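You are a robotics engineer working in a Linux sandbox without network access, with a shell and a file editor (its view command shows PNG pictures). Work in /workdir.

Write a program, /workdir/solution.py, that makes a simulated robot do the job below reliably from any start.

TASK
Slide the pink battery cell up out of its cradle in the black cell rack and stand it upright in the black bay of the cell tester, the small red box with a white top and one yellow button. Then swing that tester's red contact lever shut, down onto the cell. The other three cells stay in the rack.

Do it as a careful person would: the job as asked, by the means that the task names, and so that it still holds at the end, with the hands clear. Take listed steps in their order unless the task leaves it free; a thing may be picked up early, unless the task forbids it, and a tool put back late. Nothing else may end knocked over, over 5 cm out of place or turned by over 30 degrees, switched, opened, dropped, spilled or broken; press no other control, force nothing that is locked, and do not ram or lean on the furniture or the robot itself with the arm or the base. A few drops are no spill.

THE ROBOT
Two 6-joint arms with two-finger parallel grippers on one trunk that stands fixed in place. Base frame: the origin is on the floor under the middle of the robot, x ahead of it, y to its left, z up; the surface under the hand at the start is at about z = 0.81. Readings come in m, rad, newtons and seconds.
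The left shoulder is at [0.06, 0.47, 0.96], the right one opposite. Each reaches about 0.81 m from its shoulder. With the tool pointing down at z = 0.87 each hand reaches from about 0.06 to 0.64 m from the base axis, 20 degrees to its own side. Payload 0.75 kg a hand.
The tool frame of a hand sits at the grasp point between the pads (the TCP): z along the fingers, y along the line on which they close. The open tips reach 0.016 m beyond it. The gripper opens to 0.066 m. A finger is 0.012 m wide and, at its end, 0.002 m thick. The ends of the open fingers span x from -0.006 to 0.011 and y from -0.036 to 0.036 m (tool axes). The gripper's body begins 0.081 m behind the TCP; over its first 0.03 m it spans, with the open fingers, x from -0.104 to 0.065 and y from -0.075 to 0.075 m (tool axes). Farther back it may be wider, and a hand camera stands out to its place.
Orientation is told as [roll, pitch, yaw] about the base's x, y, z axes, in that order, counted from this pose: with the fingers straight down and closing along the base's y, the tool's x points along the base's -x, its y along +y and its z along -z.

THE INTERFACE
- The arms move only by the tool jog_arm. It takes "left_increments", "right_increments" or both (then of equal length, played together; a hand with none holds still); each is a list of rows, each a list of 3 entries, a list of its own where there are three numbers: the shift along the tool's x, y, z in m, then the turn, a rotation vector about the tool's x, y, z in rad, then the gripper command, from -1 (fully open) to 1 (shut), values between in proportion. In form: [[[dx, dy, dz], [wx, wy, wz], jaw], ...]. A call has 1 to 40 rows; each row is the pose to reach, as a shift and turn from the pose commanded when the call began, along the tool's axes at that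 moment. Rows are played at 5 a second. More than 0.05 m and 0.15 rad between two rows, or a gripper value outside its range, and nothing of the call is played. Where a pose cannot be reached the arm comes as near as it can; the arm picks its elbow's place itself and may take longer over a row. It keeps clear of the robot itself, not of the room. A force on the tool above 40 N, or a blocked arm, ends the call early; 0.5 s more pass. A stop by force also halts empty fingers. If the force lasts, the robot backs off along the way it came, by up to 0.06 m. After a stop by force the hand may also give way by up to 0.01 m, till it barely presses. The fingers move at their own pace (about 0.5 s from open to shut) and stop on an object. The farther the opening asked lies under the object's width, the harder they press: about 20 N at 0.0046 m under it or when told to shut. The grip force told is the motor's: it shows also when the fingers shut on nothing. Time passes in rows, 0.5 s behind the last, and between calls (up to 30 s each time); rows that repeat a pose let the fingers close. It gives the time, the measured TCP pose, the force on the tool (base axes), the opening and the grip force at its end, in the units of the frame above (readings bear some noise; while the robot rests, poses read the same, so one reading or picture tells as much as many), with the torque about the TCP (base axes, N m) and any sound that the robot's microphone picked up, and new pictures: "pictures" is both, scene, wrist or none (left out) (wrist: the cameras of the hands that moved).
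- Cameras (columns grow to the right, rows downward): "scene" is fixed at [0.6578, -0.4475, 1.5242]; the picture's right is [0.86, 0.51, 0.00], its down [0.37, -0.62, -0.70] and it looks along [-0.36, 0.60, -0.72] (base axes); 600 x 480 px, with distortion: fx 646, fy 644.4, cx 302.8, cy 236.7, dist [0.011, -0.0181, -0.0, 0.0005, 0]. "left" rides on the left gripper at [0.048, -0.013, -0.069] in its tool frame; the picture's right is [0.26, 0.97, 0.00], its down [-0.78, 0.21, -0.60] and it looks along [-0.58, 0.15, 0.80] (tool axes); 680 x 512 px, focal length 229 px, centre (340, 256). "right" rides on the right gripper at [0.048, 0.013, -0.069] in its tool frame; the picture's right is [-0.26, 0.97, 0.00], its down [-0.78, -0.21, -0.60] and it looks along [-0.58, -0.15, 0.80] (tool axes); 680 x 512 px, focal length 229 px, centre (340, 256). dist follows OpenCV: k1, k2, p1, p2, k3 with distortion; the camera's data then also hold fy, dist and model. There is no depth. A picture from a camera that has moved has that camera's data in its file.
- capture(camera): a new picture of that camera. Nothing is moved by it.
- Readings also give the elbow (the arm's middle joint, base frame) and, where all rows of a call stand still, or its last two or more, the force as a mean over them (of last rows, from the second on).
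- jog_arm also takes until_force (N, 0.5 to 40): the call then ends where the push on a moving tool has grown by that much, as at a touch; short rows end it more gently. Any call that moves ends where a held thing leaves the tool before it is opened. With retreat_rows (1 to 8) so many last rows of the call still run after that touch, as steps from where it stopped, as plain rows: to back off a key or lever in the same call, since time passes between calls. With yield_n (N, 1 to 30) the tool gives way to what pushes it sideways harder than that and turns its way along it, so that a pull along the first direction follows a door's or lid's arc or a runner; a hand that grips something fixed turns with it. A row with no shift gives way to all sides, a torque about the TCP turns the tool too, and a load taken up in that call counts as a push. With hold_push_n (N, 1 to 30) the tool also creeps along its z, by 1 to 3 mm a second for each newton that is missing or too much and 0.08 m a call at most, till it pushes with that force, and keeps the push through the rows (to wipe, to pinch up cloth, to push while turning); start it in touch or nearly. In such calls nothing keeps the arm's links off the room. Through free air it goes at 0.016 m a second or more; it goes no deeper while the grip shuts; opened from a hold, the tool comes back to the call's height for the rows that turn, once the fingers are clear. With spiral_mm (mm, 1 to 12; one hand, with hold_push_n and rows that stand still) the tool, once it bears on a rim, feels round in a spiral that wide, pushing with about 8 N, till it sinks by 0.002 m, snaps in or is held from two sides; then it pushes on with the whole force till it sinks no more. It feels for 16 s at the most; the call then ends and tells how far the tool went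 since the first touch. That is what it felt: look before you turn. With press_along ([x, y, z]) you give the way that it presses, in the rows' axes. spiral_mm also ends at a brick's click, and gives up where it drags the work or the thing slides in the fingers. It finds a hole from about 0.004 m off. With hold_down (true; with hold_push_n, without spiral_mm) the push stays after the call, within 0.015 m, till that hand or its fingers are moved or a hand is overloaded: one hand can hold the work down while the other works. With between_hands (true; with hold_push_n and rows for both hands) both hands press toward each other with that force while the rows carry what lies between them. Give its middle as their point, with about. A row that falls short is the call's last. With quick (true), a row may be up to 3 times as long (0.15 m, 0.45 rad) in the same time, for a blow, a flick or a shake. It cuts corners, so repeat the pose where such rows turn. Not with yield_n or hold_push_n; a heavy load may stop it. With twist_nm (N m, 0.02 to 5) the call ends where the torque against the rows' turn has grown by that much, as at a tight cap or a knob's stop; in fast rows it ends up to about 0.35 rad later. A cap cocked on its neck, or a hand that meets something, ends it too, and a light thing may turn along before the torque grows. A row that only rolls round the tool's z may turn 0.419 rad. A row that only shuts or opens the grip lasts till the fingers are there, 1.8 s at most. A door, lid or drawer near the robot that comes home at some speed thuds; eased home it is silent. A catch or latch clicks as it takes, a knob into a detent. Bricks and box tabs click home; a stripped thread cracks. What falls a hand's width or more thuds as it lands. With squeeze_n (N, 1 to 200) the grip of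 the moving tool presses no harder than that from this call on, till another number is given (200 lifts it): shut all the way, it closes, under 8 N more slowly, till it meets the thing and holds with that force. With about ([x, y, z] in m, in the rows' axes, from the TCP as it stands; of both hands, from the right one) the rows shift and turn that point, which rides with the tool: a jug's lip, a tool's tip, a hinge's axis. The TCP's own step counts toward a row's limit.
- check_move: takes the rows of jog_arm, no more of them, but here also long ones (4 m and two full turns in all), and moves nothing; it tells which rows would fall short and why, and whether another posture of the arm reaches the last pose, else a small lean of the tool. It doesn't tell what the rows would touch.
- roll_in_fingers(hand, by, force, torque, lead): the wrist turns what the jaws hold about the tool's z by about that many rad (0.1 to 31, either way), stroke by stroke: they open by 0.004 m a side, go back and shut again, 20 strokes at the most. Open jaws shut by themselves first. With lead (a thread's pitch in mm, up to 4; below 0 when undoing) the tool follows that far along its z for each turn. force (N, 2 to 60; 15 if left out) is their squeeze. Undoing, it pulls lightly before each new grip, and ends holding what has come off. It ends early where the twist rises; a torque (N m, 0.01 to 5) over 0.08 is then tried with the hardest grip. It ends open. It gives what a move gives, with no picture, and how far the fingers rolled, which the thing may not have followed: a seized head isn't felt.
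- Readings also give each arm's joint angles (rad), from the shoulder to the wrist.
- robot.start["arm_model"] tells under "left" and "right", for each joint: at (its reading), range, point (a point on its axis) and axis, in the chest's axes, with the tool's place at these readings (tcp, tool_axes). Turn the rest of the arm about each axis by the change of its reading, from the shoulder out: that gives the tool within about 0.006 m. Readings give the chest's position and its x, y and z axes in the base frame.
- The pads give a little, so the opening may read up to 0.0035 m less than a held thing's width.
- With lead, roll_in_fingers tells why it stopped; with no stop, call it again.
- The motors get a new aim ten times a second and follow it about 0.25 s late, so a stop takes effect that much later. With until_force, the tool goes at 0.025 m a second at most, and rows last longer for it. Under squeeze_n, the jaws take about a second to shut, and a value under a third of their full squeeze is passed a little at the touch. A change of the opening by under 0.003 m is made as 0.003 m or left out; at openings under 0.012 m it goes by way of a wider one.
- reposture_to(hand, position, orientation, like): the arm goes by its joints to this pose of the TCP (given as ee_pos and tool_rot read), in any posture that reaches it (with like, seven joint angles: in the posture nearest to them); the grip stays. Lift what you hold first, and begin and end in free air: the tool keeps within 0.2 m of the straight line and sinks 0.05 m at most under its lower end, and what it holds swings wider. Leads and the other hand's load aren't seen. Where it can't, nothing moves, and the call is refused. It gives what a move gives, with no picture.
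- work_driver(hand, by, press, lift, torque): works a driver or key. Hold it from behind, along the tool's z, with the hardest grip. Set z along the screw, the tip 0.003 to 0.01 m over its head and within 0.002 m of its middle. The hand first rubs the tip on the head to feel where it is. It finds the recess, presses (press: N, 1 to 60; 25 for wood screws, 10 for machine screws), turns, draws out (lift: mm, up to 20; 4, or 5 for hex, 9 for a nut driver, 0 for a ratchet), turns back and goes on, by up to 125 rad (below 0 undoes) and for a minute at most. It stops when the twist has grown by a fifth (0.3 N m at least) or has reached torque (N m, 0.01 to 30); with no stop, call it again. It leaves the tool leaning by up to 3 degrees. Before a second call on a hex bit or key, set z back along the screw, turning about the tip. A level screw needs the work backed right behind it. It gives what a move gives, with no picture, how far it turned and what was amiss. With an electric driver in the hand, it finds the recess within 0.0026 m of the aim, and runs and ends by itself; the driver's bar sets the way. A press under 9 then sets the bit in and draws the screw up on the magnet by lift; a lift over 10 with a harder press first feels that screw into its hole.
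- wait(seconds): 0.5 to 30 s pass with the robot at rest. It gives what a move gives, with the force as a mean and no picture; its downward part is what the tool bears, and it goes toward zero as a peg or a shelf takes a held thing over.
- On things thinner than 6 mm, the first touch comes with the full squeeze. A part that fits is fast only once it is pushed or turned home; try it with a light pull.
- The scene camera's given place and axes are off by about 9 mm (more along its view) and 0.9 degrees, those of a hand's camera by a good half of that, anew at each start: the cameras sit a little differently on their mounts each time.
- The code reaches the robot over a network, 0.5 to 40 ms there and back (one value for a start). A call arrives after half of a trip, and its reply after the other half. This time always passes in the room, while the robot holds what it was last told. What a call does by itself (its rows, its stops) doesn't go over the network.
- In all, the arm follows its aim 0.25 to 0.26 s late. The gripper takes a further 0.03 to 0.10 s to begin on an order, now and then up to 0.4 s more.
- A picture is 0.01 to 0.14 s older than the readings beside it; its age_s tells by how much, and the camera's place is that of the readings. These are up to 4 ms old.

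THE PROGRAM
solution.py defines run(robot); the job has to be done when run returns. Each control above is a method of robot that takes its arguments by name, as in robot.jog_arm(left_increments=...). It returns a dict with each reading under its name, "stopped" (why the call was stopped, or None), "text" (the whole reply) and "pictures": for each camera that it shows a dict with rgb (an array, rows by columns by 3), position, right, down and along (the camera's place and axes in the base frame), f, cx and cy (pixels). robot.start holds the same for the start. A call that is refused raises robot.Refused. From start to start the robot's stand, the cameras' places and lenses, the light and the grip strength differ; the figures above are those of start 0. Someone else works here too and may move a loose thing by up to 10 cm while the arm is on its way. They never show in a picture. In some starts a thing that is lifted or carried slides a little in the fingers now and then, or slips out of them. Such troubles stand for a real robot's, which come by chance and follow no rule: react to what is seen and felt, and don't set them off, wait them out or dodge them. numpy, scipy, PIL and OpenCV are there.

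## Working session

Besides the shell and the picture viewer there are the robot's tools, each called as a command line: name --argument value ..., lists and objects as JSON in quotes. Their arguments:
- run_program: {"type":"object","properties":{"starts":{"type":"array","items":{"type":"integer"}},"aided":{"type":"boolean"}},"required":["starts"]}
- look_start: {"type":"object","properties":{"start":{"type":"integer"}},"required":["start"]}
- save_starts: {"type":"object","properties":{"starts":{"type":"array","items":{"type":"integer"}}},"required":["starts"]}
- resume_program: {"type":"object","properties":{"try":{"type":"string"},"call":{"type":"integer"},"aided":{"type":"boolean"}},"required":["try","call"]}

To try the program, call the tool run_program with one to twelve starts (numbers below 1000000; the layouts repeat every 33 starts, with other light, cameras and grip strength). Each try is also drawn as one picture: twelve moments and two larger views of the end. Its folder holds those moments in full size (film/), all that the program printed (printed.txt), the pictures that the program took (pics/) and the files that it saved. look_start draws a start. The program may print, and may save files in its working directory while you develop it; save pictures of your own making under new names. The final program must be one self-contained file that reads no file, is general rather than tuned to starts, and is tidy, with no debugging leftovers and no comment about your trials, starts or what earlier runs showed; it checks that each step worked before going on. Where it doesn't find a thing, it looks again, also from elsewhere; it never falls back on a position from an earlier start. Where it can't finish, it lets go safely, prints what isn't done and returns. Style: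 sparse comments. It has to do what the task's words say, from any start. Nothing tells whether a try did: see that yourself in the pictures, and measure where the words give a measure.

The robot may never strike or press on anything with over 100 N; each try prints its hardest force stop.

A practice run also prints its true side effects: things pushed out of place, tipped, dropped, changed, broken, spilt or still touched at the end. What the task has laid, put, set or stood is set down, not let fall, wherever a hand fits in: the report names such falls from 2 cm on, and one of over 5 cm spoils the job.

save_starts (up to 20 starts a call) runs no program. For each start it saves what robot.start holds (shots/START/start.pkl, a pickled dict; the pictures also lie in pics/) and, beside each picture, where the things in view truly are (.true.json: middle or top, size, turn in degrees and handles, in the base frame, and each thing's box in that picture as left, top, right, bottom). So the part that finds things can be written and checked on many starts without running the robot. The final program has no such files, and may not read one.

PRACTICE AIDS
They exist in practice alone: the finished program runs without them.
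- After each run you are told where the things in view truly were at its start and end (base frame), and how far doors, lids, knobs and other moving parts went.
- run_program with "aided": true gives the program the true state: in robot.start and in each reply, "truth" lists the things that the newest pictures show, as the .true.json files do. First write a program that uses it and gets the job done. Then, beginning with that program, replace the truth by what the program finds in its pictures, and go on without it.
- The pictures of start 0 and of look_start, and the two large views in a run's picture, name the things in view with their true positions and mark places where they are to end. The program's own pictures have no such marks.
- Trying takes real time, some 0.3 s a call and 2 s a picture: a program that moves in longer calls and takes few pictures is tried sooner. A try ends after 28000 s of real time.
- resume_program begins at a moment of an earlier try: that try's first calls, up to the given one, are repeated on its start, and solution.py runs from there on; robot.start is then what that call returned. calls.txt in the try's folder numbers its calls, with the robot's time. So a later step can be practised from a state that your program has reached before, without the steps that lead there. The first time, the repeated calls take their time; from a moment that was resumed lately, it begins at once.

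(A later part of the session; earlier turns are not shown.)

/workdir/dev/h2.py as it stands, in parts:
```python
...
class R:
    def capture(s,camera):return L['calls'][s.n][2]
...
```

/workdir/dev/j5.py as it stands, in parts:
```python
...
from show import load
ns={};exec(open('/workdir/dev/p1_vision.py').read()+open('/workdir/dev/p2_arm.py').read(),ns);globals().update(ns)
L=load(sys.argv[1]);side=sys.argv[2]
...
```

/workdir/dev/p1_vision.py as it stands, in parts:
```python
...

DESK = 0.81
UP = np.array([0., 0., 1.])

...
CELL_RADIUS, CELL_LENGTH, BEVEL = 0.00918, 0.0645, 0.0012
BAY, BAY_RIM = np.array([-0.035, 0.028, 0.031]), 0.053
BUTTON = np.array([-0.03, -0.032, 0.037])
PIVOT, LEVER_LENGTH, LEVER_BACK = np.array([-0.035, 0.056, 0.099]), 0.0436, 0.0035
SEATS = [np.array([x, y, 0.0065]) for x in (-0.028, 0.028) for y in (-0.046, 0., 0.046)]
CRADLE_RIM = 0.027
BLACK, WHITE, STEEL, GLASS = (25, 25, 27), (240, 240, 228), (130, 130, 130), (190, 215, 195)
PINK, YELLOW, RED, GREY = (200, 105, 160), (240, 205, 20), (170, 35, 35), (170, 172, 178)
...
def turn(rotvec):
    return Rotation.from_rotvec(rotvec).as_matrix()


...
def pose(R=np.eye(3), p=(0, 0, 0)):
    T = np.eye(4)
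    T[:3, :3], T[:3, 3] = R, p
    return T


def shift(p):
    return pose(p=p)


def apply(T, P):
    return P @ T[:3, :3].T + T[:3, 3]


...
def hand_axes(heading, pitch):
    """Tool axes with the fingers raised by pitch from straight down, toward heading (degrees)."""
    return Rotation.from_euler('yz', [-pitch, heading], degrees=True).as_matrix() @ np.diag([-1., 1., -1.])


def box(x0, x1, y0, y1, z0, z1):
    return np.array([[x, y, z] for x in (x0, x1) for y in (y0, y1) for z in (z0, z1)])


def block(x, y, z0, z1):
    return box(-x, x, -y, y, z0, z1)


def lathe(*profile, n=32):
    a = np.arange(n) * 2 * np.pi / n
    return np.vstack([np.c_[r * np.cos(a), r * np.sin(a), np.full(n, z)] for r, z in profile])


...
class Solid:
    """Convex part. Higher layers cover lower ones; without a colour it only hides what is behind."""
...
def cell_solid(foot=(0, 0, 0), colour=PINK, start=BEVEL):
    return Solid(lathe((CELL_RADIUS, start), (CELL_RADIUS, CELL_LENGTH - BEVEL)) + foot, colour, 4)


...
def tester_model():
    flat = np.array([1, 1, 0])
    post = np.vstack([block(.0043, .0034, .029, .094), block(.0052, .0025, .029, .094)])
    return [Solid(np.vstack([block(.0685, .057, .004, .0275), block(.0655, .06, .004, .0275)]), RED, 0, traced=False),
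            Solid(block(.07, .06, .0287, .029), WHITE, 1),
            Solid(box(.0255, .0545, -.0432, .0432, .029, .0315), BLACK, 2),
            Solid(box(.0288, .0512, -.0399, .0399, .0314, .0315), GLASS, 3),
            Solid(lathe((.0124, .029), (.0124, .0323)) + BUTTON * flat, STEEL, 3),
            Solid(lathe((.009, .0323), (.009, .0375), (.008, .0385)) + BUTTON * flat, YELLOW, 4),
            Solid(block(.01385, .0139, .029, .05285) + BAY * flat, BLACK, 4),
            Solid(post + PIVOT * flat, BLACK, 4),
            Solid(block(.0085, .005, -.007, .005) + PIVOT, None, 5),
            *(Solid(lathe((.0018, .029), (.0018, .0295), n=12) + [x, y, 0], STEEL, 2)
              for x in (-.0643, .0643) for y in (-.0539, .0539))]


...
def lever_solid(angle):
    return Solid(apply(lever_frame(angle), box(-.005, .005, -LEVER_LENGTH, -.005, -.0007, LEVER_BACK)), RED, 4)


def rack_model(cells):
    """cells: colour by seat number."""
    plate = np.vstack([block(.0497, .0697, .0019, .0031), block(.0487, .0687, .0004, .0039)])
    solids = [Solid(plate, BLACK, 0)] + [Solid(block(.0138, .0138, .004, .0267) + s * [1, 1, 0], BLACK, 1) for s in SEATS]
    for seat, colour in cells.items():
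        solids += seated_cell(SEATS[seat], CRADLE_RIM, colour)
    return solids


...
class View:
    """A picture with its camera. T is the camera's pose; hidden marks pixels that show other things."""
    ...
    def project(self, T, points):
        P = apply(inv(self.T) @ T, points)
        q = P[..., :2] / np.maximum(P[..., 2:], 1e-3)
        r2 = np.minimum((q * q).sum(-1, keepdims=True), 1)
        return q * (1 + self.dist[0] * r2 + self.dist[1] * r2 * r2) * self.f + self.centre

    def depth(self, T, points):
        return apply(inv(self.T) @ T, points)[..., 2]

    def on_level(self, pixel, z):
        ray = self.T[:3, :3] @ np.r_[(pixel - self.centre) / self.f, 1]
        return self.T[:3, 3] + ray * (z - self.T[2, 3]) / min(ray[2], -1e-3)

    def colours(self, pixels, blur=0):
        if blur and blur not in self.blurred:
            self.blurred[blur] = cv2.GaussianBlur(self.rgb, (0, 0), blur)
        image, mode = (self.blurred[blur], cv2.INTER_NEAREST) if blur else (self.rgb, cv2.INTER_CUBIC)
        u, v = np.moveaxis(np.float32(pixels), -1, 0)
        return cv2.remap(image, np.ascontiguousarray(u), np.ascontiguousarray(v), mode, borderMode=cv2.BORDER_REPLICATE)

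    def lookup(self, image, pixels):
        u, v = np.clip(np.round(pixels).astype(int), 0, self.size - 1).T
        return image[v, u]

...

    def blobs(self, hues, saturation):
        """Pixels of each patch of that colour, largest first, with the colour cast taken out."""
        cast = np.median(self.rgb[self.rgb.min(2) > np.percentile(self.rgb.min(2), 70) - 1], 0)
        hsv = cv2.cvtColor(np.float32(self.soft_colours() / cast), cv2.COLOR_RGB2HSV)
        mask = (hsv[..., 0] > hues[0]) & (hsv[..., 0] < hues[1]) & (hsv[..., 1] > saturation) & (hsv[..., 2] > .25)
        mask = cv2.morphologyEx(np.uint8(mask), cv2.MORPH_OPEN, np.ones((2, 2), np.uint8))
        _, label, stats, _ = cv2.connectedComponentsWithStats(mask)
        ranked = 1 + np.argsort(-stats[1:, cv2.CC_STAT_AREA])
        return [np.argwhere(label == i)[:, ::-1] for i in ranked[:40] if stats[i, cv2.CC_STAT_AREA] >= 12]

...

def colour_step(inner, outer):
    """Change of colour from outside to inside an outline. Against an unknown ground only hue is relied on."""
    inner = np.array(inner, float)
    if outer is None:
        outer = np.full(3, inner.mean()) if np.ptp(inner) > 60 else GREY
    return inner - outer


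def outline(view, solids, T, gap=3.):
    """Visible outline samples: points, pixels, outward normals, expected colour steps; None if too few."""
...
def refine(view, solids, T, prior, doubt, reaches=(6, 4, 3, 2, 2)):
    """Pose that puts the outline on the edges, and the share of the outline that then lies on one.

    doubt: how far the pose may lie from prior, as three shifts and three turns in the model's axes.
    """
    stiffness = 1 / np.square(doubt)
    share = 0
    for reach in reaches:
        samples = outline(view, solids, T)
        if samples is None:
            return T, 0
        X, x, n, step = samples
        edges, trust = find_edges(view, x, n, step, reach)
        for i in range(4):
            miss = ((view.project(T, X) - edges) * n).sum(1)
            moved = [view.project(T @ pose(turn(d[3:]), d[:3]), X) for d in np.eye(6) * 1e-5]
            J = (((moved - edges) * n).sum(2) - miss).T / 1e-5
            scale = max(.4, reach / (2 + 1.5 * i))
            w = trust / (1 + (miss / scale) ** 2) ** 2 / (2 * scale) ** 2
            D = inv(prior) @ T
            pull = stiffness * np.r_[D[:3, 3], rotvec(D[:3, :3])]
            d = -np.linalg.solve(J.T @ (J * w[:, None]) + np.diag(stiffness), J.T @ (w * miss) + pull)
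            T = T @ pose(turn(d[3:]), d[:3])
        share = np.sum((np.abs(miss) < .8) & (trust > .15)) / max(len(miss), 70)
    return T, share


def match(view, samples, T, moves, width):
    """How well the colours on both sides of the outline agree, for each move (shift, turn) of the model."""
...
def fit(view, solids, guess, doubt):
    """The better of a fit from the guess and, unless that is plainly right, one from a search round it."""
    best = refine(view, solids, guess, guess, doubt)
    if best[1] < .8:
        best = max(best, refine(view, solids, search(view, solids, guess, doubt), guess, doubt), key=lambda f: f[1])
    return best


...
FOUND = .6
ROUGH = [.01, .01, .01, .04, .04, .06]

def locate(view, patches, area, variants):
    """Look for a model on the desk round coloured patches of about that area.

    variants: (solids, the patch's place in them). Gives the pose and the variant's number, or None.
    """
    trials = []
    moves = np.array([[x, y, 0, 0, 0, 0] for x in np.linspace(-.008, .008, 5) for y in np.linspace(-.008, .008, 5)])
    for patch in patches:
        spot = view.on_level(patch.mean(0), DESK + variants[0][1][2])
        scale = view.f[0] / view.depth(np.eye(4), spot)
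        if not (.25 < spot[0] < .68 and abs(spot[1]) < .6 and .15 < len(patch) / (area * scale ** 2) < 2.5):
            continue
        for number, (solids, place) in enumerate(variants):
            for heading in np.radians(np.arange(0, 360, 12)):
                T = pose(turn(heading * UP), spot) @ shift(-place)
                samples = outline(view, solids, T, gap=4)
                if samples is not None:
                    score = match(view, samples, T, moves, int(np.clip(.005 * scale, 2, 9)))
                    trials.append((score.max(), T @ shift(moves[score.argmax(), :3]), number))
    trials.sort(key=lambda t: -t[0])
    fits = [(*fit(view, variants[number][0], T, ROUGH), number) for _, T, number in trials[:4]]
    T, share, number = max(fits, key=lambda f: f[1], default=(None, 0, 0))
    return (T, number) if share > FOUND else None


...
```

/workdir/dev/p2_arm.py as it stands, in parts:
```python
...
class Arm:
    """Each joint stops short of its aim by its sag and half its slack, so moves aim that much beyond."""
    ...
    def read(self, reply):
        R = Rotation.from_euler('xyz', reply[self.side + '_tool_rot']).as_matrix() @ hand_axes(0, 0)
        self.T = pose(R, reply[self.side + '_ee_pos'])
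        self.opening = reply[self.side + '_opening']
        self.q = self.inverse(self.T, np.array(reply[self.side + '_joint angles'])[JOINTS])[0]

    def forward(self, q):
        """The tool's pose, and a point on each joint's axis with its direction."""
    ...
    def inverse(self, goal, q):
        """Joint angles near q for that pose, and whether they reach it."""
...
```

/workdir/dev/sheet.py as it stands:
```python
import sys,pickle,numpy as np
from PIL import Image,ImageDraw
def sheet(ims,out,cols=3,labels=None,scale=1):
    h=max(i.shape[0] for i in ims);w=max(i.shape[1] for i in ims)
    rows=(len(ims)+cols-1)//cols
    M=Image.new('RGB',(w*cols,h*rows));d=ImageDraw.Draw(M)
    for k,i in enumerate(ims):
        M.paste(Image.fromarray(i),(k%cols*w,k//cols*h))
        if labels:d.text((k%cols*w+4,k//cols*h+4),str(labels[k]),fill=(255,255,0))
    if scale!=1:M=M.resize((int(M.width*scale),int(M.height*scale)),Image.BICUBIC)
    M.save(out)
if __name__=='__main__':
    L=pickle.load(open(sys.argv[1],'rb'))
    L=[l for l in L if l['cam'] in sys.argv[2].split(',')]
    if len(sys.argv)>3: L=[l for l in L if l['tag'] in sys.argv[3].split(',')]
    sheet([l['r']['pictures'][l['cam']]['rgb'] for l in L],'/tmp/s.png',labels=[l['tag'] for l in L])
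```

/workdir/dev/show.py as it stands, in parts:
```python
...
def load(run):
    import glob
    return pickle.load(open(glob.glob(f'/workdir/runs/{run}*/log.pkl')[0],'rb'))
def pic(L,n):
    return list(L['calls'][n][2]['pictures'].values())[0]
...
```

View /tmp/s.png

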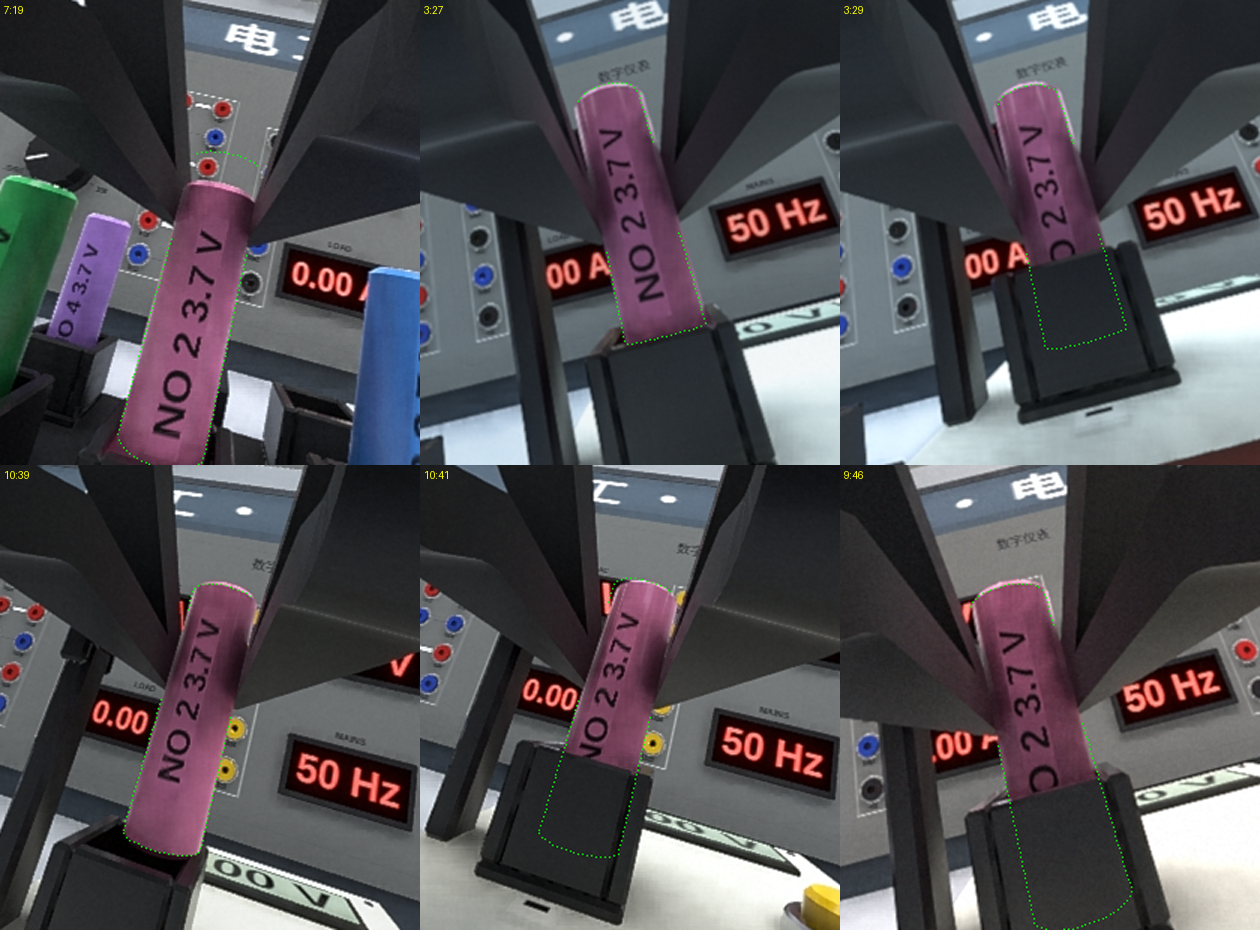

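```bash
cd /workdir; for d in runs/008_start2 runs/010_start[24] runs/012*; do f=$d/dev.txt; [ -f $f ] || f=$d/printed.txt; echo $d $(grep " fit 1 " $f | sed 's/\[ */[/g; s/  */ /g' | awk '{print $1":"$4":"$7}' ); done; cat dev/plan1.py; python - <<'E'
import sys;sys.path.insert(0,'dev')
from show import *
L=load('012_start7')
for i in (16,17,18,20):
    r=L['calls'][i][2]
    print(i,r['time'],r['left_ee_pos'],r['left_opening'],r['left_gripper_force'],r['left_force'])
E
```

```text
runs/008_start2 19:0.86:0.7] 21:0.89:-0.6] 26:0.83:-0.2] 28:0.84:0.2] 39:0.90:0.5]
runs/010_start2 18:0.90:0.
runs/010_start4 16:0.86:1.7] 18:0.88:-0.5] 21:0.86:-0.1] 23:0.93:0.6] 29:0.65:-0.7]
runs/012_start10 21:0.93:0.6] 23:0.91:-5.4] 25:0.88:-0.4] 27:0.93:0.7] 39:0.99:0. 41:0.57:0.4]
runs/012_start11 24:0.85:0.4] 26:0.90:-0.2] 29:0.85:-0.2] 31:0.96:0.7] 39:0.87:4.7]
runs/012_start3 19:0.86:0.8] 21:0.84:-0.7] 23:0.87:-0.2] 25:0.83:-0.2] 27:0.85:6.5] 29:0.31:-1.
runs/012_start5 18:0.88:1.1] 20:0.80:-0.8] 25:0.81:0. 27:0.86:0.8] 30:0.77:3.2] 32:0.28:-0.5]
runs/012_start6
runs/012_start7 19:0.66:-14.5]
runs/012_start8 18:0.88:1.3] 20:0.91:0.3] 25:0.85:-0.3] 27:0.81:0.4] 32:0.87:0.8]
runs/012_start9 36:0.75:1.6] 38:0.80:-5.5] 40:0.88:-0.1] 42:0.82:0.] 44:0.82:0.6] 46:0.46:-0.4]
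import sys,time,pickle
ns={};exec(''.join(open('/workdir/dev/'+f).read() for f in('p1_vision.py','p2_arm.py','p3_job.py')),ns);globals().update(ns)
class R:pass
r=R();r.start=pickle.load(open('/workdir/shots/0/start.pkl','rb'))
j=Job(r)
for y in (-.1,-.05,0):
    j.tester.T=shift([.57,y,.81]);j.rack.T=shift([.55,y+.18,.81]);j.rack.seat=1;j.rack.cells={0:0,1:0,2:0,5:0}
    t=time.time();arm,hand,h=j.plan_transfer();c,hb=j.bay_stance(arm,hand)
    Tr=standing(j.rack.T,SEATS[1],h)@hand;Tb=standing(j.tester.T,BAY,hb,up=DEPTH)@hand
    print(y,arm.side,round(np.degrees(np.arccos(-hand[2,2]))),h,hb,'strain %.2f %.2f crowd %.2f %.2f'%(arm.strain(Tr),arm.strain(Tb),crowding(Tr,GRASP_OPENING,j.obstacles()),crowding(Tb,RELEASE_OPENING,j.obstacles())),'%.1fs'%(time.time()-t))
for h in range(-24,13,4):
    print(h,[round(6-5*crowding(standing(j.tester.T,BAY,h,up=u)@hand_on(62),RELEASE_OPENING,j.obstacles()),1) for u in(0,.011,.022)])
16 24.0 [0.5243, 0.2032, 0.8607] 0.0168 22.1 [9.8, -10.3, -2.8]
17 25.6 [0.5247, 0.2033, 0.8728] 0.0168 22.1 [7.9, -7.1, -10.6]
18 27.7 [0.5235, 0.2066, 0.8913] 0.017 21.9 [3.3, -4.1, -11.0]
20 31.5 [0.4739, 0.1105, 0.9212] 0.0 17.0 [0.2, -2.7, 0.0]
```

```bash
cd /workdir; cat > dev/x2.py <<'E'
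import pickle
def run(robot):
    r=robot.start
    for i in range(5):
        c=robot.capture(camera='scene')
        print([(x['centre'],x['yaw'],x['tilt']) for x in c['truth'] if x['name']=='battery cell' and x['centre'][2]<.84], r['time'])
        r=robot.wait(seconds=.5)
    robot.jog_arm(left_increments=[[[-.01*i,0,-.008*i],[0,-.1*i,0],-1] for i in range(1,9)],pictures='wrist')
E
cp dev/x2.py solution.py
```

```text
(no output)
```

resume_program --try "012_start7" --call 20 --aided true

```text
start 7: the program ran to its end; ended at 39 s after 11 calls; force stops 0; side effects: none; picture: runs/013_start7/film.png
truly, at the start (base frame, m): battery cell middle [0.522, 0.18, 0.849], turned -90.0 degrees; cell tester bay top [0.535, 0.028, 0.841], turned -90.0 degrees; cell tester bay contact lever middle [0.535, 0.059, 0.93], turned to 95.0 degrees (shut 0.0, open 95.0); cell tester test button middle [0.54, -0.032, 0.843], slid to -0.0 (shut 0.0, open 0.003); clamp meter second range knob middle [0.525, -0.265, 0.854], turned to 0.0 degrees (shut 0.0, open 150.0); clamp meter middle [0.526, -0.267, 0.827], turned -168.0 degrees; cell tester middle [0.57, 0.0, 0.862], turned -90.0 degrees; battery cell middle [0.522, 0.226, 0.849], turned -90.0 degrees; battery cell middle [0.522, 0.134, 0.849], turned -90.0 degrees; second clamp meter jaw trigger middle [0.56, -0.311, 0.827], turned to -0.0 degrees (shut 0.0, open 28.0); battery cell middle [0.578, 0.226, 0.849], turned -90.0 degrees; second power console direct current switch middle [0.695, -0.19, 0.91], turned to -7.0 degrees (shut -7.0, open 7.0); cell rack middle [0.55, 0.18, 0.823], turned -90.0 degrees; second desk right drawer middle [0.482, -0.24, 0.691], slid to 0.0 (shut 0.0, open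 0.32); second power console direct voltage knob middle [0.691, -0.29, 0.93], turned to 0.0 degrees (shut 0.0, open 240.0)
truly, at the end (base frame, m): battery cell middle [0.44, 0.084, 0.819], turned -43.0 degrees; cell tester bay top [0.535, 0.028, 0.841], turned -90.0 degrees; cell tester bay contact lever middle [0.535, 0.059, 0.93], turned to 95.0 degrees (shut 0.0, open 95.0); battery cell middle [0.505, 0.13, 0.849], turned -90.0 degrees; battery cell middle [0.504, 0.222, 0.849], turned -90.0 degrees; cell tester test button middle [0.54, -0.032, 0.843], slid to -0.0 (shut 0.0, open 0.003); cell rack middle [0.532, 0.176, 0.823], turned -90.0 degrees; battery cell middle [0.56, 0.223, 0.849], turned -90.0 degrees; cell tester middle [0.57, 0.0, 0.862], turned -90.0 degrees; clamp meter second range knob middle [0.525, -0.265, 0.854], turned to 0.0 degrees (shut 0.0, open 150.0); clamp meter middle [0.526, -0.267, 0.827], turned -168.0 degrees; second clamp meter jaw trigger middle [0.56, -0.311, 0.827], turned to -0.0 degrees (shut 0.0, open 28.0); second power console voltage knob middle [0.691, 0.32, 0.925], turned to -0.0 degrees (shut 0.0, open 228.0); second resistance box tens knob middle [0.73, 0.111, 1.265], turned to 0.0 degrees (shut 0.0, open 270.0); second resistance box hundreds knob middle [0.73, 0.186, 1.265], turned to 270.0 degrees (shut 0.0, open 270.0); second power console direct voltage knob middle [0.691, -0.29, 0.93], turned to 0.0 degrees (shut 0.0, open 240.0)
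truly, parts that move: cell tester bay contact lever turns from 0 (shut) to 95 (open) degrees: 95 at the start, 95 to 95 on the way, 95 at the end; cell tester test button slides from 0 (shut) to 3 (open) mm: -0 at the start, -0 to -0 on the way, -0 at the end; clamp meter second range knob turns from 0 (shut) to 150 (open) degrees: 0 at the start, 0 to 0 on the way, 0 at the end; second clamp meter jaw trigger turns from 0 (shut) to 28 (open) degrees: -0 at the start, -0 to -0 on the way, -0 at the end; second power console direct current switch turns from -7 (shut) to 7 (open) degrees: -7 at the start, -7 to -7 on the way, -7 at the end; second desk right drawer slides from 0 (shut) to 320 (open) mm: 0 at the start, 0 to 0 on the way, 0 at the end; second power console direct voltage knob turns from 0 (shut) to 240 (open) degrees: 0 at the start, 0 to 0 on the way, 0 at the end; second power console voltage knob turns from 0 (shut) to 228 (open) degrees: -0 at the start, -0 to -0 on the way, -0 at the end
[([0.44, 0.084, 0.819], -43.0, 90)] 31.5
[([0.44, 0.084, 0.819], -43.0, 90)] 32.5
[([0.44, 0.084, 0.819], -43.0, 90)] 33.6
[([0.44, 0.084, 0.819], -43.0, 90)] 34.7
[([0.44, 0.084, 0.819], -43.0, 90)] 35.8
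```

```bash
cd /workdir; ls runs/013_start7/pics | tail -6; python - <<'E'
import sys,glob,cv2,numpy as np
sys.path.insert(0,'dev')
from sheet import sheet
from PIL import Image
f=sorted(glob.glob('runs/013_start7/pics/*left.png'))[-1];g=sorted(glob.glob('runs/013_start7/pics/*scene.png'))[-1]
a=np.array(Image.open(f).convert('RGB'));b=np.array(Image.open(g).convert('RGB'))
c=np.array(Image.open('runs/010_start2/film/11_28s.png').convert('RGB'))
print(a.shape,b.shape,c.shape)
sheet([a,cv2.resize(b[230:400,240:460],None,fx=3,fy=3,interpolation=cv2.INTER_CUBIC)],'/tmp/s.png',cols=2)
E
```

```text
033_scene.json
033_scene.png
035_scene.json
035_scene.png
037_left.json
037_left.png
(512, 680, 3) (480, 600, 3) (400, 640, 3)
```

View /tmp/s.png

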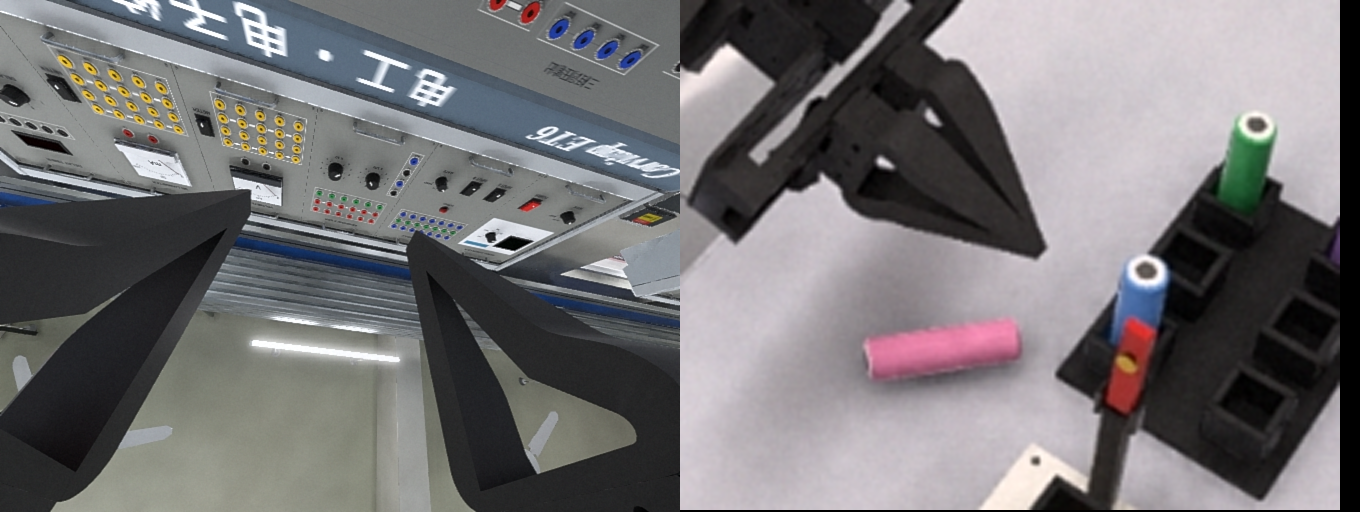

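```bash
cd /workdir; python - <<'E'
import pickle,numpy as np
ns={};exec(''.join(open('/workdir/dev/'+f).read() for f in('p1_vision.py','p2_arm.py','p3_job.py')),ns);globals().update(ns)
np.set_printoptions(precision=3,suppress=True,linewidth=150)
class R:pass
r=R();r.start=pickle.load(open('/workdir/shots/0/start.pkl','rb'))
for side in('left','right'):
    a=Arm(r,side);print(side,a.limits.T,a.q)
    T,P,A=a.forward(a.q);print(apply(inv(T),P[3:]),A[3:]@T[:3,:3]);print(P[:3])
a=Arm(r,'left')
for h in range(-180,180,45):
    T=pose(turn(np.radians(h)*UP)@hand_axes(0,20),[.42,.15,.82])
    print(h,[ (np.round(q,2).tolist()) for q,ok in (a.inverse(T,np.array([.8,.6,1.5,-.6,1.,x])) for x in (1.7,-1.4)) if ok])
E
python - <<'E'
import sys;sys.path.insert(0,'/workdir/dev')
from show import *
L=load('012_start8')
caps=[i for i,c in enumerate(L['calls']) if c[0]=='capture']
print(caps)
ns=[caps[2]]+caps[-7:-5]+caps[-3:]
sheet([pic(L,n)['rgb'][::-1,::-1][100:,80:600] for n in ns],'/tmp/s.png',cols=3,labels=ns,scale=.85)
E
```

```text
left [[-3.054 -1.815  0.035 -3.054 -1.833 -3.054]
 [ 3.054  1.222  3.107  3.054  2.199  3.054]] [ 1.06   0.357  0.979 -0.     1.818  1.059]
[[ 0.047  0.085 -0.175]
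 [-0.     0.    -0.2  ]
 [ 0.     0.    -0.095]] [[ 0.474  0.846  0.244]
 [-0.872  0.489  0.001]
 [-0.001 -0.    -1.   ]]
[[0.06  0.47  0.912]
 [0.06  0.47  0.96 ]
 [0.139 0.33  1.22 ]]
right [[-3.054 -1.815  0.035 -3.054 -1.833 -3.054]
 [ 3.054  1.222  3.107  3.054  2.199  3.054]] [0.695 0.081 1.498 0.004 1.575 0.692]
[[ 0.077 -0.064 -0.199]
 [-0.    -0.    -0.2  ]
 [ 0.     0.    -0.095]] [[-0.769  0.639 -0.003]
 [ 0.639  0.769 -0.001]
 [ 0.001  0.     1.   ]]
[[ 0.06  -0.47   0.912]
 [ 0.06  -0.47   0.96 ]
 [ 0.124 -0.416  1.254]]
-180 [[0.64, 0.81, 1.16, 0.21, 1.46, -2.55]]
-135 [[0.59, 0.66, 1.44, 0.38, 1.14, -1.95], [0.59, 0.66, 1.44, 0.38, 1.14, -1.95]]
-90 [[0.61, 0.52, 1.7, 0.42, 0.76, -1.25], [0.61, 0.52, 1.7, 0.42, 0.76, -1.25]]
-45 [[0.72, 0.46, 1.82, 0.05, 0.52, -0.11], [0.72, 0.46, 1.82, 0.05, 0.52, -0.11]]
0 [[0.83, 0.51, 1.73, -0.4, 0.7, 1.11], [0.83, 0.51, 1.73, -0.4, 0.7, 1.11]]
45 [[0.87, 0.64, 1.48, -0.39, 1.08, 1.85]]
90 [[0.82, 0.79, 1.2, -0.24, 1.42, 2.46]]
135 []
[1, 2, 5, 8, 10, 12, 18, 20, 25, 27, 32, 34, 37, 39, 41, 43, 45, 47, 49]
```

View /tmp/s.png

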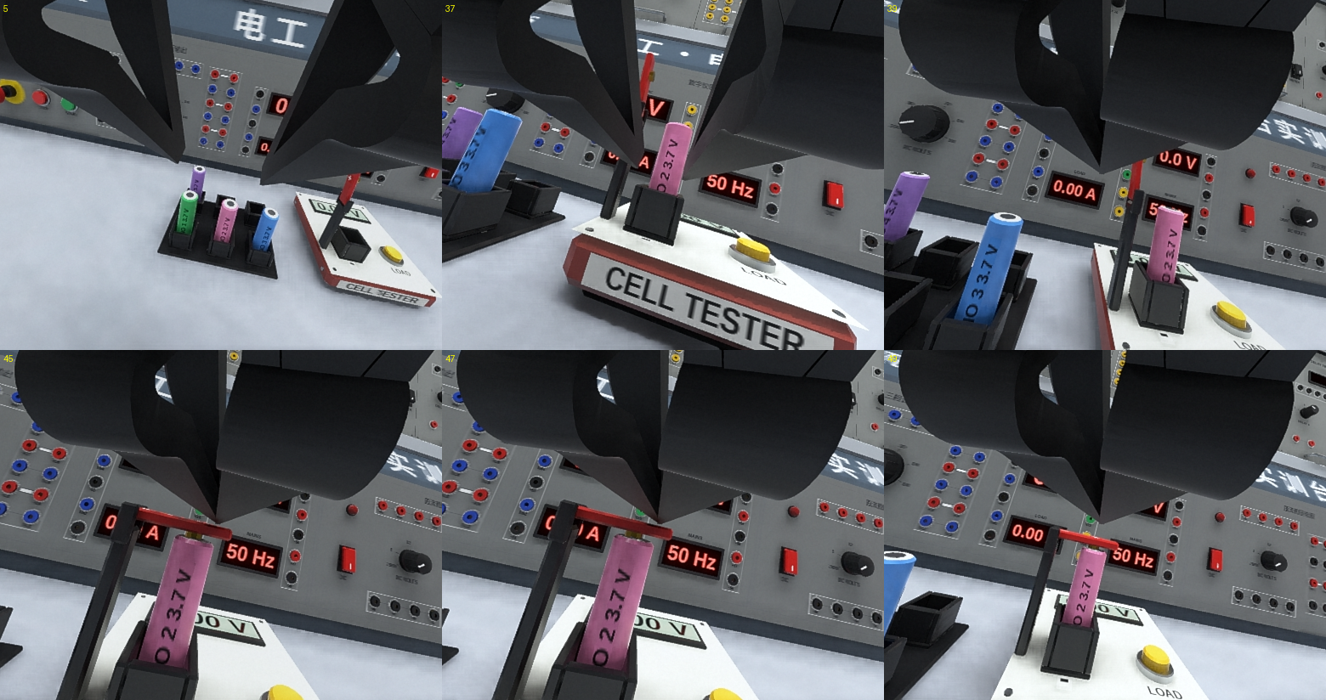

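```bash
cd /workdir; cp -r dev dev_v1; python - <<'E'
s=open('dev/p1_vision.py').read()
def rep(a,b,n=1):
    global s
    assert s.count(a)>=1,a
    s=s.replace(a,b)
rep('''def lathe(*profile''','''def perimeter(x, y, z):
    along = np.linspace(-1, 1, int(max(x, y) / .002))
    return np.array([p for t in along for side in (-1, 1) for p in ([t * x, side * y, z], [side * x, t * y, z])])


def lathe(*profile''')
a=s.index("    def blobs(self"); b=s.index("def colour_step")
s=s[:a]+'''    def mask(self, hues, saturation):
        """Pixels of that colour, with the colour cast taken out."""
        cast = np.median(self.rgb[self.rgb.min(2) > np.percentile(self.rgb.min(2), 70) - 1], 0)
        hsv = cv2.cvtColor(np.float32(cv2.GaussianBlur(self.rgb, (0, 0), .7) / cast), cv2.COLOR_RGB2HSV)
        mask = (hsv[..., 0] > hues[0]) & (hsv[..., 0] < hues[1]) & (hsv[..., 1] > saturation) & (hsv[..., 2] > .2)
        return cv2.morphologyEx(np.uint8(mask), cv2.MORPH_OPEN, np.ones((2, 2), np.uint8))

    @functools.cached_property
    def pink(self):
        return self.mask((302, 348), .2)


'''+s[b:]
rep("        samples = outline(view, solids, T)\n        if samples is None:\n            return T, 0","        samples = outline(view, solids, T, 3 if len(solids) > 1 else 1.5)\n        if samples is None:\n            return T, 0")
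a=s.index("def locate(")
s=s[:a]+'''def patches(mask):
    _, label, stats, _ = cv2.connectedComponentsWithStats(mask)
    ranked = 1 + np.argsort(-stats[1:, cv2.CC_STAT_AREA])
    return [np.argwhere(label == i)[:, ::-1] for i in ranked[:40] if stats[i, cv2.CC_STAT_AREA] >= 12]


def locate(view, mask, area, variants, doubt=ROUGH):
    """Look for a model on the desk round the mask's patches of about that area.

    variants: (solids, the patch's place in them). Gives the pose and the variant's number, or None.
    """
    trials = []
    moves = np.array([[x, y, 0, 0, 0, 0] for x in np.linspace(-.008, .008, 5) for y in np.linspace(-.008, .008, 5)])
    for patch in patches(mask):
        for number, (solids, place) in enumerate(variants):
            spot = view.on_level(patch.mean(0), DESK + place[2])
            scale = view.f[0] / view.depth(np.eye(4), spot)
            if not (.25 < spot[0] < CONSOLE + .02 and abs(spot[1]) < .7 and .15 < len(patch) / (area * scale ** 2) < 2.5):
                continue
            for heading in np.radians(np.arange(0, 360, 12)):
                T = pose(turn(heading * UP), spot) @ shift(-place)
                samples = outline(view, solids, T, gap=4)
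                if samples is not None:
                    score = match(view, samples, T, moves, int(np.clip(.005 * scale, 2, 9)))
                    trials.append((score.max(), T @ shift(moves[score.argmax(), :3]), number))
    trials.sort(key=lambda t: -t[0])
    fits = [(*fit(view, variants[number][0], T, doubt), number) for _, T, number in trials[:4]]
    T, share, number = max(fits, key=lambda f: f[1], default=(None, 0, 0))
    return (T, number) if share > FOUND else None


def pink_along(view, cell, heights):
    """Whether the side of the cell that faces the camera is pink at these heights."""
    eye = (inv(cell) @ view.T)[:3, 3] * FLAT
    lines = [turn(a * UP) @ eye / norm(eye) * CELL_RADIUS + heights[:, None] * UP for a in np.linspace(-.6, .6, 5)]
    return sum(view.lookup(view.pink, view.project(cell, line)) for line in lines) >= 2


def slide_of(view, cell):
    """How far along its axis the cell lies from that pose, going by its top; None if it is not there."""
    heights = np.arange(0, CELL_LENGTH + .025, .0003)
    pink = heights[pink_along(view, cell, heights)]
    return pink.max() - CELL_LENGTH + BEVEL if len(pink) > 30 else None


class Thing:
    T = solids = None

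    def follow(self, view):
        """Fit it anew. Gives how far it is from where it was thought to be, inf if it is not in view."""
        before = self.T
        T, share = fit(view, self.solids, before, ROUGH)
        if share > FOUND:
            self.T = T
        elif not self.find(view):
            return np.inf
        return norm(self.T[:3, 3] - before[:3, 3])


class Tester(Thing):
    name, solids = 'cell tester', tester_model()

    def find(self, view):
        found = locate(view, view.mask((38, 68), .45), 3e-4, [(self.solids, BUTTON)])
        if found:
            self.T = found[0]
        return bool(found)

    @property
    def mouth(self):
        return self.T @ shift(BAY * FLAT + BAY_RIM * UP)

    def holds_cell(self, view):
        return pink_along(view, self.T @ shift(BAY), np.linspace(.028, .058, 20)).mean() > .75

    def lever_angle(self, view):
        """Degrees from shut, or None if the lever is not seen."""
        scores = []
        for angle in range(-8, 102):
            samples = outline(view, [lever_solid(angle)], self.T, gap=2)
            if samples is not None:
                scores.append((match(view, samples, self.T, np.zeros((1, 6)), 2)[0], angle))
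        score, angle = max(scores, default=(0, 0))
        return angle if score > .3 else None

    def obstacles(self):
        post = [block(.0052, .0034, z, z) + PIVOT for z in np.arange(-.07, 0, .005)]
        hinge = [block(.0085, .005, z, z) + PIVOT for z in np.arange(-.008, .008, .004)]
        lever = [box(-.005, .005, -.0034, .0075, z, z) + PIVOT for z in np.arange(0, .046, .004)]
        body = [perimeter(.07, .06, .029), perimeter(.014, .014, BAY_RIM - .008) + BAY * FLAT, lathe((.01, 0), n=12) + BUTTON]
        return apply(self.T, np.vstack(post + hinge + lever + body))


class Rack(Thing):
    name = 'rack with the pink cell'

    def find(self, view):
        # The rack looks the same from both sides, so one row of seats covers all cases.
        variants = [(rack_model({seat: PINK}), SEATS[seat] + .042 * UP) for seat in range(3)]
        found = locate(view, view.pink, 7e-4, variants)
        if not found:
            return False
        self.T, self.seat = found
        self.others = {}
        for seat in set(range(len(SEATS))) - {self.seat}:
            side = view.project(self.T, SEATS[seat] + np.linspace(.04, .056, 9)[:, None] * UP)
            colour = tuple(np.median(view.colours(side[None])[0], 0).tolist())
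            samples = outline(view, [cell_solid(SEATS[seat], colour, .03)], self.T) if np.ptp(colour) > 60 else None
            if samples is not None and match(view, samples, self.T, np.zeros((1, 6)), 2)[0] > .4:
                self.others[seat] = colour
        self.solids = rack_model({self.seat: PINK, **self.others})
        return True

    @property
    def cell(self):
        return self.T @ shift(SEATS[self.seat])

    @property
    def mouth(self):
        return self.T @ shift(SEATS[self.seat] * FLAT + CRADLE_RIM * UP)

    def obstacles(self):
        cell = lathe(*((CELL_RADIUS, z) for z in np.linspace(.02, CELL_LENGTH, 8)), n=12)
        cradles = [perimeter(.014, .014, CRADLE_RIM - .005) + seat * FLAT for seat in SEATS]
        return apply(self.T, np.vstack([cell + SEATS[seat] for seat in self.others] + cradles))


class LooseCell(Thing):
    """The pink cell out of any holder. Its frame is level and lies at its middle."""
    name = 'pink cell'
    STANDING = shift(-CELL_LENGTH / 2 * UP)
    LYING = pose(turn([0, np.pi / 2, 0])) @ STANDING

    def find(self, view):
        rests = [(self.LYING, CELL_RADIUS), (self.STANDING, CELL_LENGTH / 2)]
        models = [[Solid(apply(rest, cell_solid().points), PINK, 4)] for rest, _ in rests]
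        variants = [([Solid(model[0].points + z * UP, PINK, 4)], z * UP) for model, (_, z) in zip(models, rests)]
        found = locate(view, view.pink, 1.2e-3, variants, [.01, .01, .01, .04, .1, .1])
        if found:
            T, number = found
            self.T, self.rest, self.solids = T @ shift(rests[number][1] * UP), rests[number][0], models[number]
        return bool(found)

    @property
    def cell(self):
        return self.T @ self.rest
'''
rep("DESK = 0.81\nUP = np.array([0., 0., 1.])","DESK, CONSOLE = 0.81, 0.66\nUP, FLAT = np.array([0., 0., 1.]), np.array([1., 1., 0.])")
rep("    flat = np.array([1, 1, 0])\n","")
rep("* flat","* FLAT")
rep("s * [1, 1, 0], BLACK","s * FLAT, BLACK")
open('dev/p1_vision.py','w').write(s)
E
cat > dev/v1.py <<'E'
# slide and lever measures against the logged truth
import sys,glob;sys.path.insert(0,'/workdir/dev')
from show import *
np.set_printoptions(precision=1,suppress=True,linewidth=200)
def view_of(L,nt):
    v=View(pic(L,nt['view']['n']));v.T=nt['view']['T'];v.hidden=np.unpackbits(nt['view']['hidden']).reshape(v.hidden.shape)>0
    return v
if __name__=='__main__':
  for d in ['010_start4']+[f'012_start{s}' for s in (3,5,7,8,9,10,11)]:
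    L=load(d);o=[]
    for nt in L['notes']:
        if len(nt['solids'])==1:
            v=view_of(L,nt);a=slide_of(v,nt['guess']);b=slide_of(v,nt['T'])
            o.append('%d:%.1f/%.1f'%(nt['view']['n'],a*1e3,b*1e3))
    print(d,*o)
    o=[]
    for nt in L['notes']:
        if len(nt['solids'])==13:
            v=view_of(L,nt);t=Tester();t.T=nt['T']
            tr=[x['now'] for x in L['calls'][nt['view']['n']][2]['truth'] if x['name'].endswith('lever')]
            o.append('%d:%s/%s/%s'%(nt['view']['n'],t.lever_angle(v),tr,int(t.holds_cell(v))))
    print('    ',*o)
E
python dev/v1.py
```

```text
010_start4 16:2.7/1.5 18:1.2/1.2 21:1.2/1.2 23:1.2/1.2 29:1.5/1.5
     16:85/[95.0]/0 18:None/[95.0]/0 21:None/[95.0]/1 23:None/[95.0]/1 29:None/[95.0]/1 34:None/[95.0]/1 36:93/[95.0]/1 56:2/[0.8]/1
012_start3 19:1.5/1.2 21:0.9/0.6 23:0.9/0.9 25:1.2/1.2 27:1.2/0.3 29:0.6/1.2
     19:None/[95.0]/0 21:97/[95.0]/1 23:None/[95.0]/1 25:None/[95.0]/1 27:None/[95.0]/1
012_start5 18:1.8/0.9 20:1.2/0.9 25:0.3/0.6 27:0.9/0.9 30:0.9/-0.0 32:1.5/-0.0
     18:93/[95.0]/0 20:94/[95.0]/1 25:None/[95.0]/1 27:None/[95.0]/1 30:None/[95.0]/1
012_start7 19:-22.2/-7.2
     19:None/[95.0]/0
012_start8 18:2.1/0.6 20:0.9/-0.0 25:0.3/0.3 27:0.3/0.3 32:-0.0/-0.0
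     18:94/[95.0]/0 20:None/[95.0]/1 25:None/[95.0]/1 27:None/[95.0]/1 32:None/[95.0]/1 37:95/[95.0]/1 39:95/[95.0]/1 49:2/[0.7]/1
012_start9 36:2.1/0.9 38:-4.2/0.6 40:1.2/1.2 42:1.2/1.2 44:1.2/1.5 46:1.2/1.2
     36:None/[95.0]/0 38:None/[95.0]/1 40:85/[95.0]/1 42:None/[95.0]/1 44:None/[95.0]/1
012_start10 21:0.3/0.9 23:-4.2/0.3 25:0.6/1.2 27:1.2/1.2 39:1.5/1.5 41:1.5/-0.0
     21:95/[95.0]/0 23:None/[95.0]/1 25:None/[95.0]/1 27:None/[95.0]/1 39:None/[95.0]/1
012_start11 24:0.6/0.6 26:0.6/-0.3 29:-0.0/-0.0 31:1.2/1.2 39:1.2/-0.0
     24:None/[95.0]/0 26:None/[95.0]/1 29:None/[95.0]/1 31:None/[95.0]/1 39:None/[95.0]/1 44:None/[94.9]/1 47:94/[94.9]/1 57:3/[0.7]/1
```

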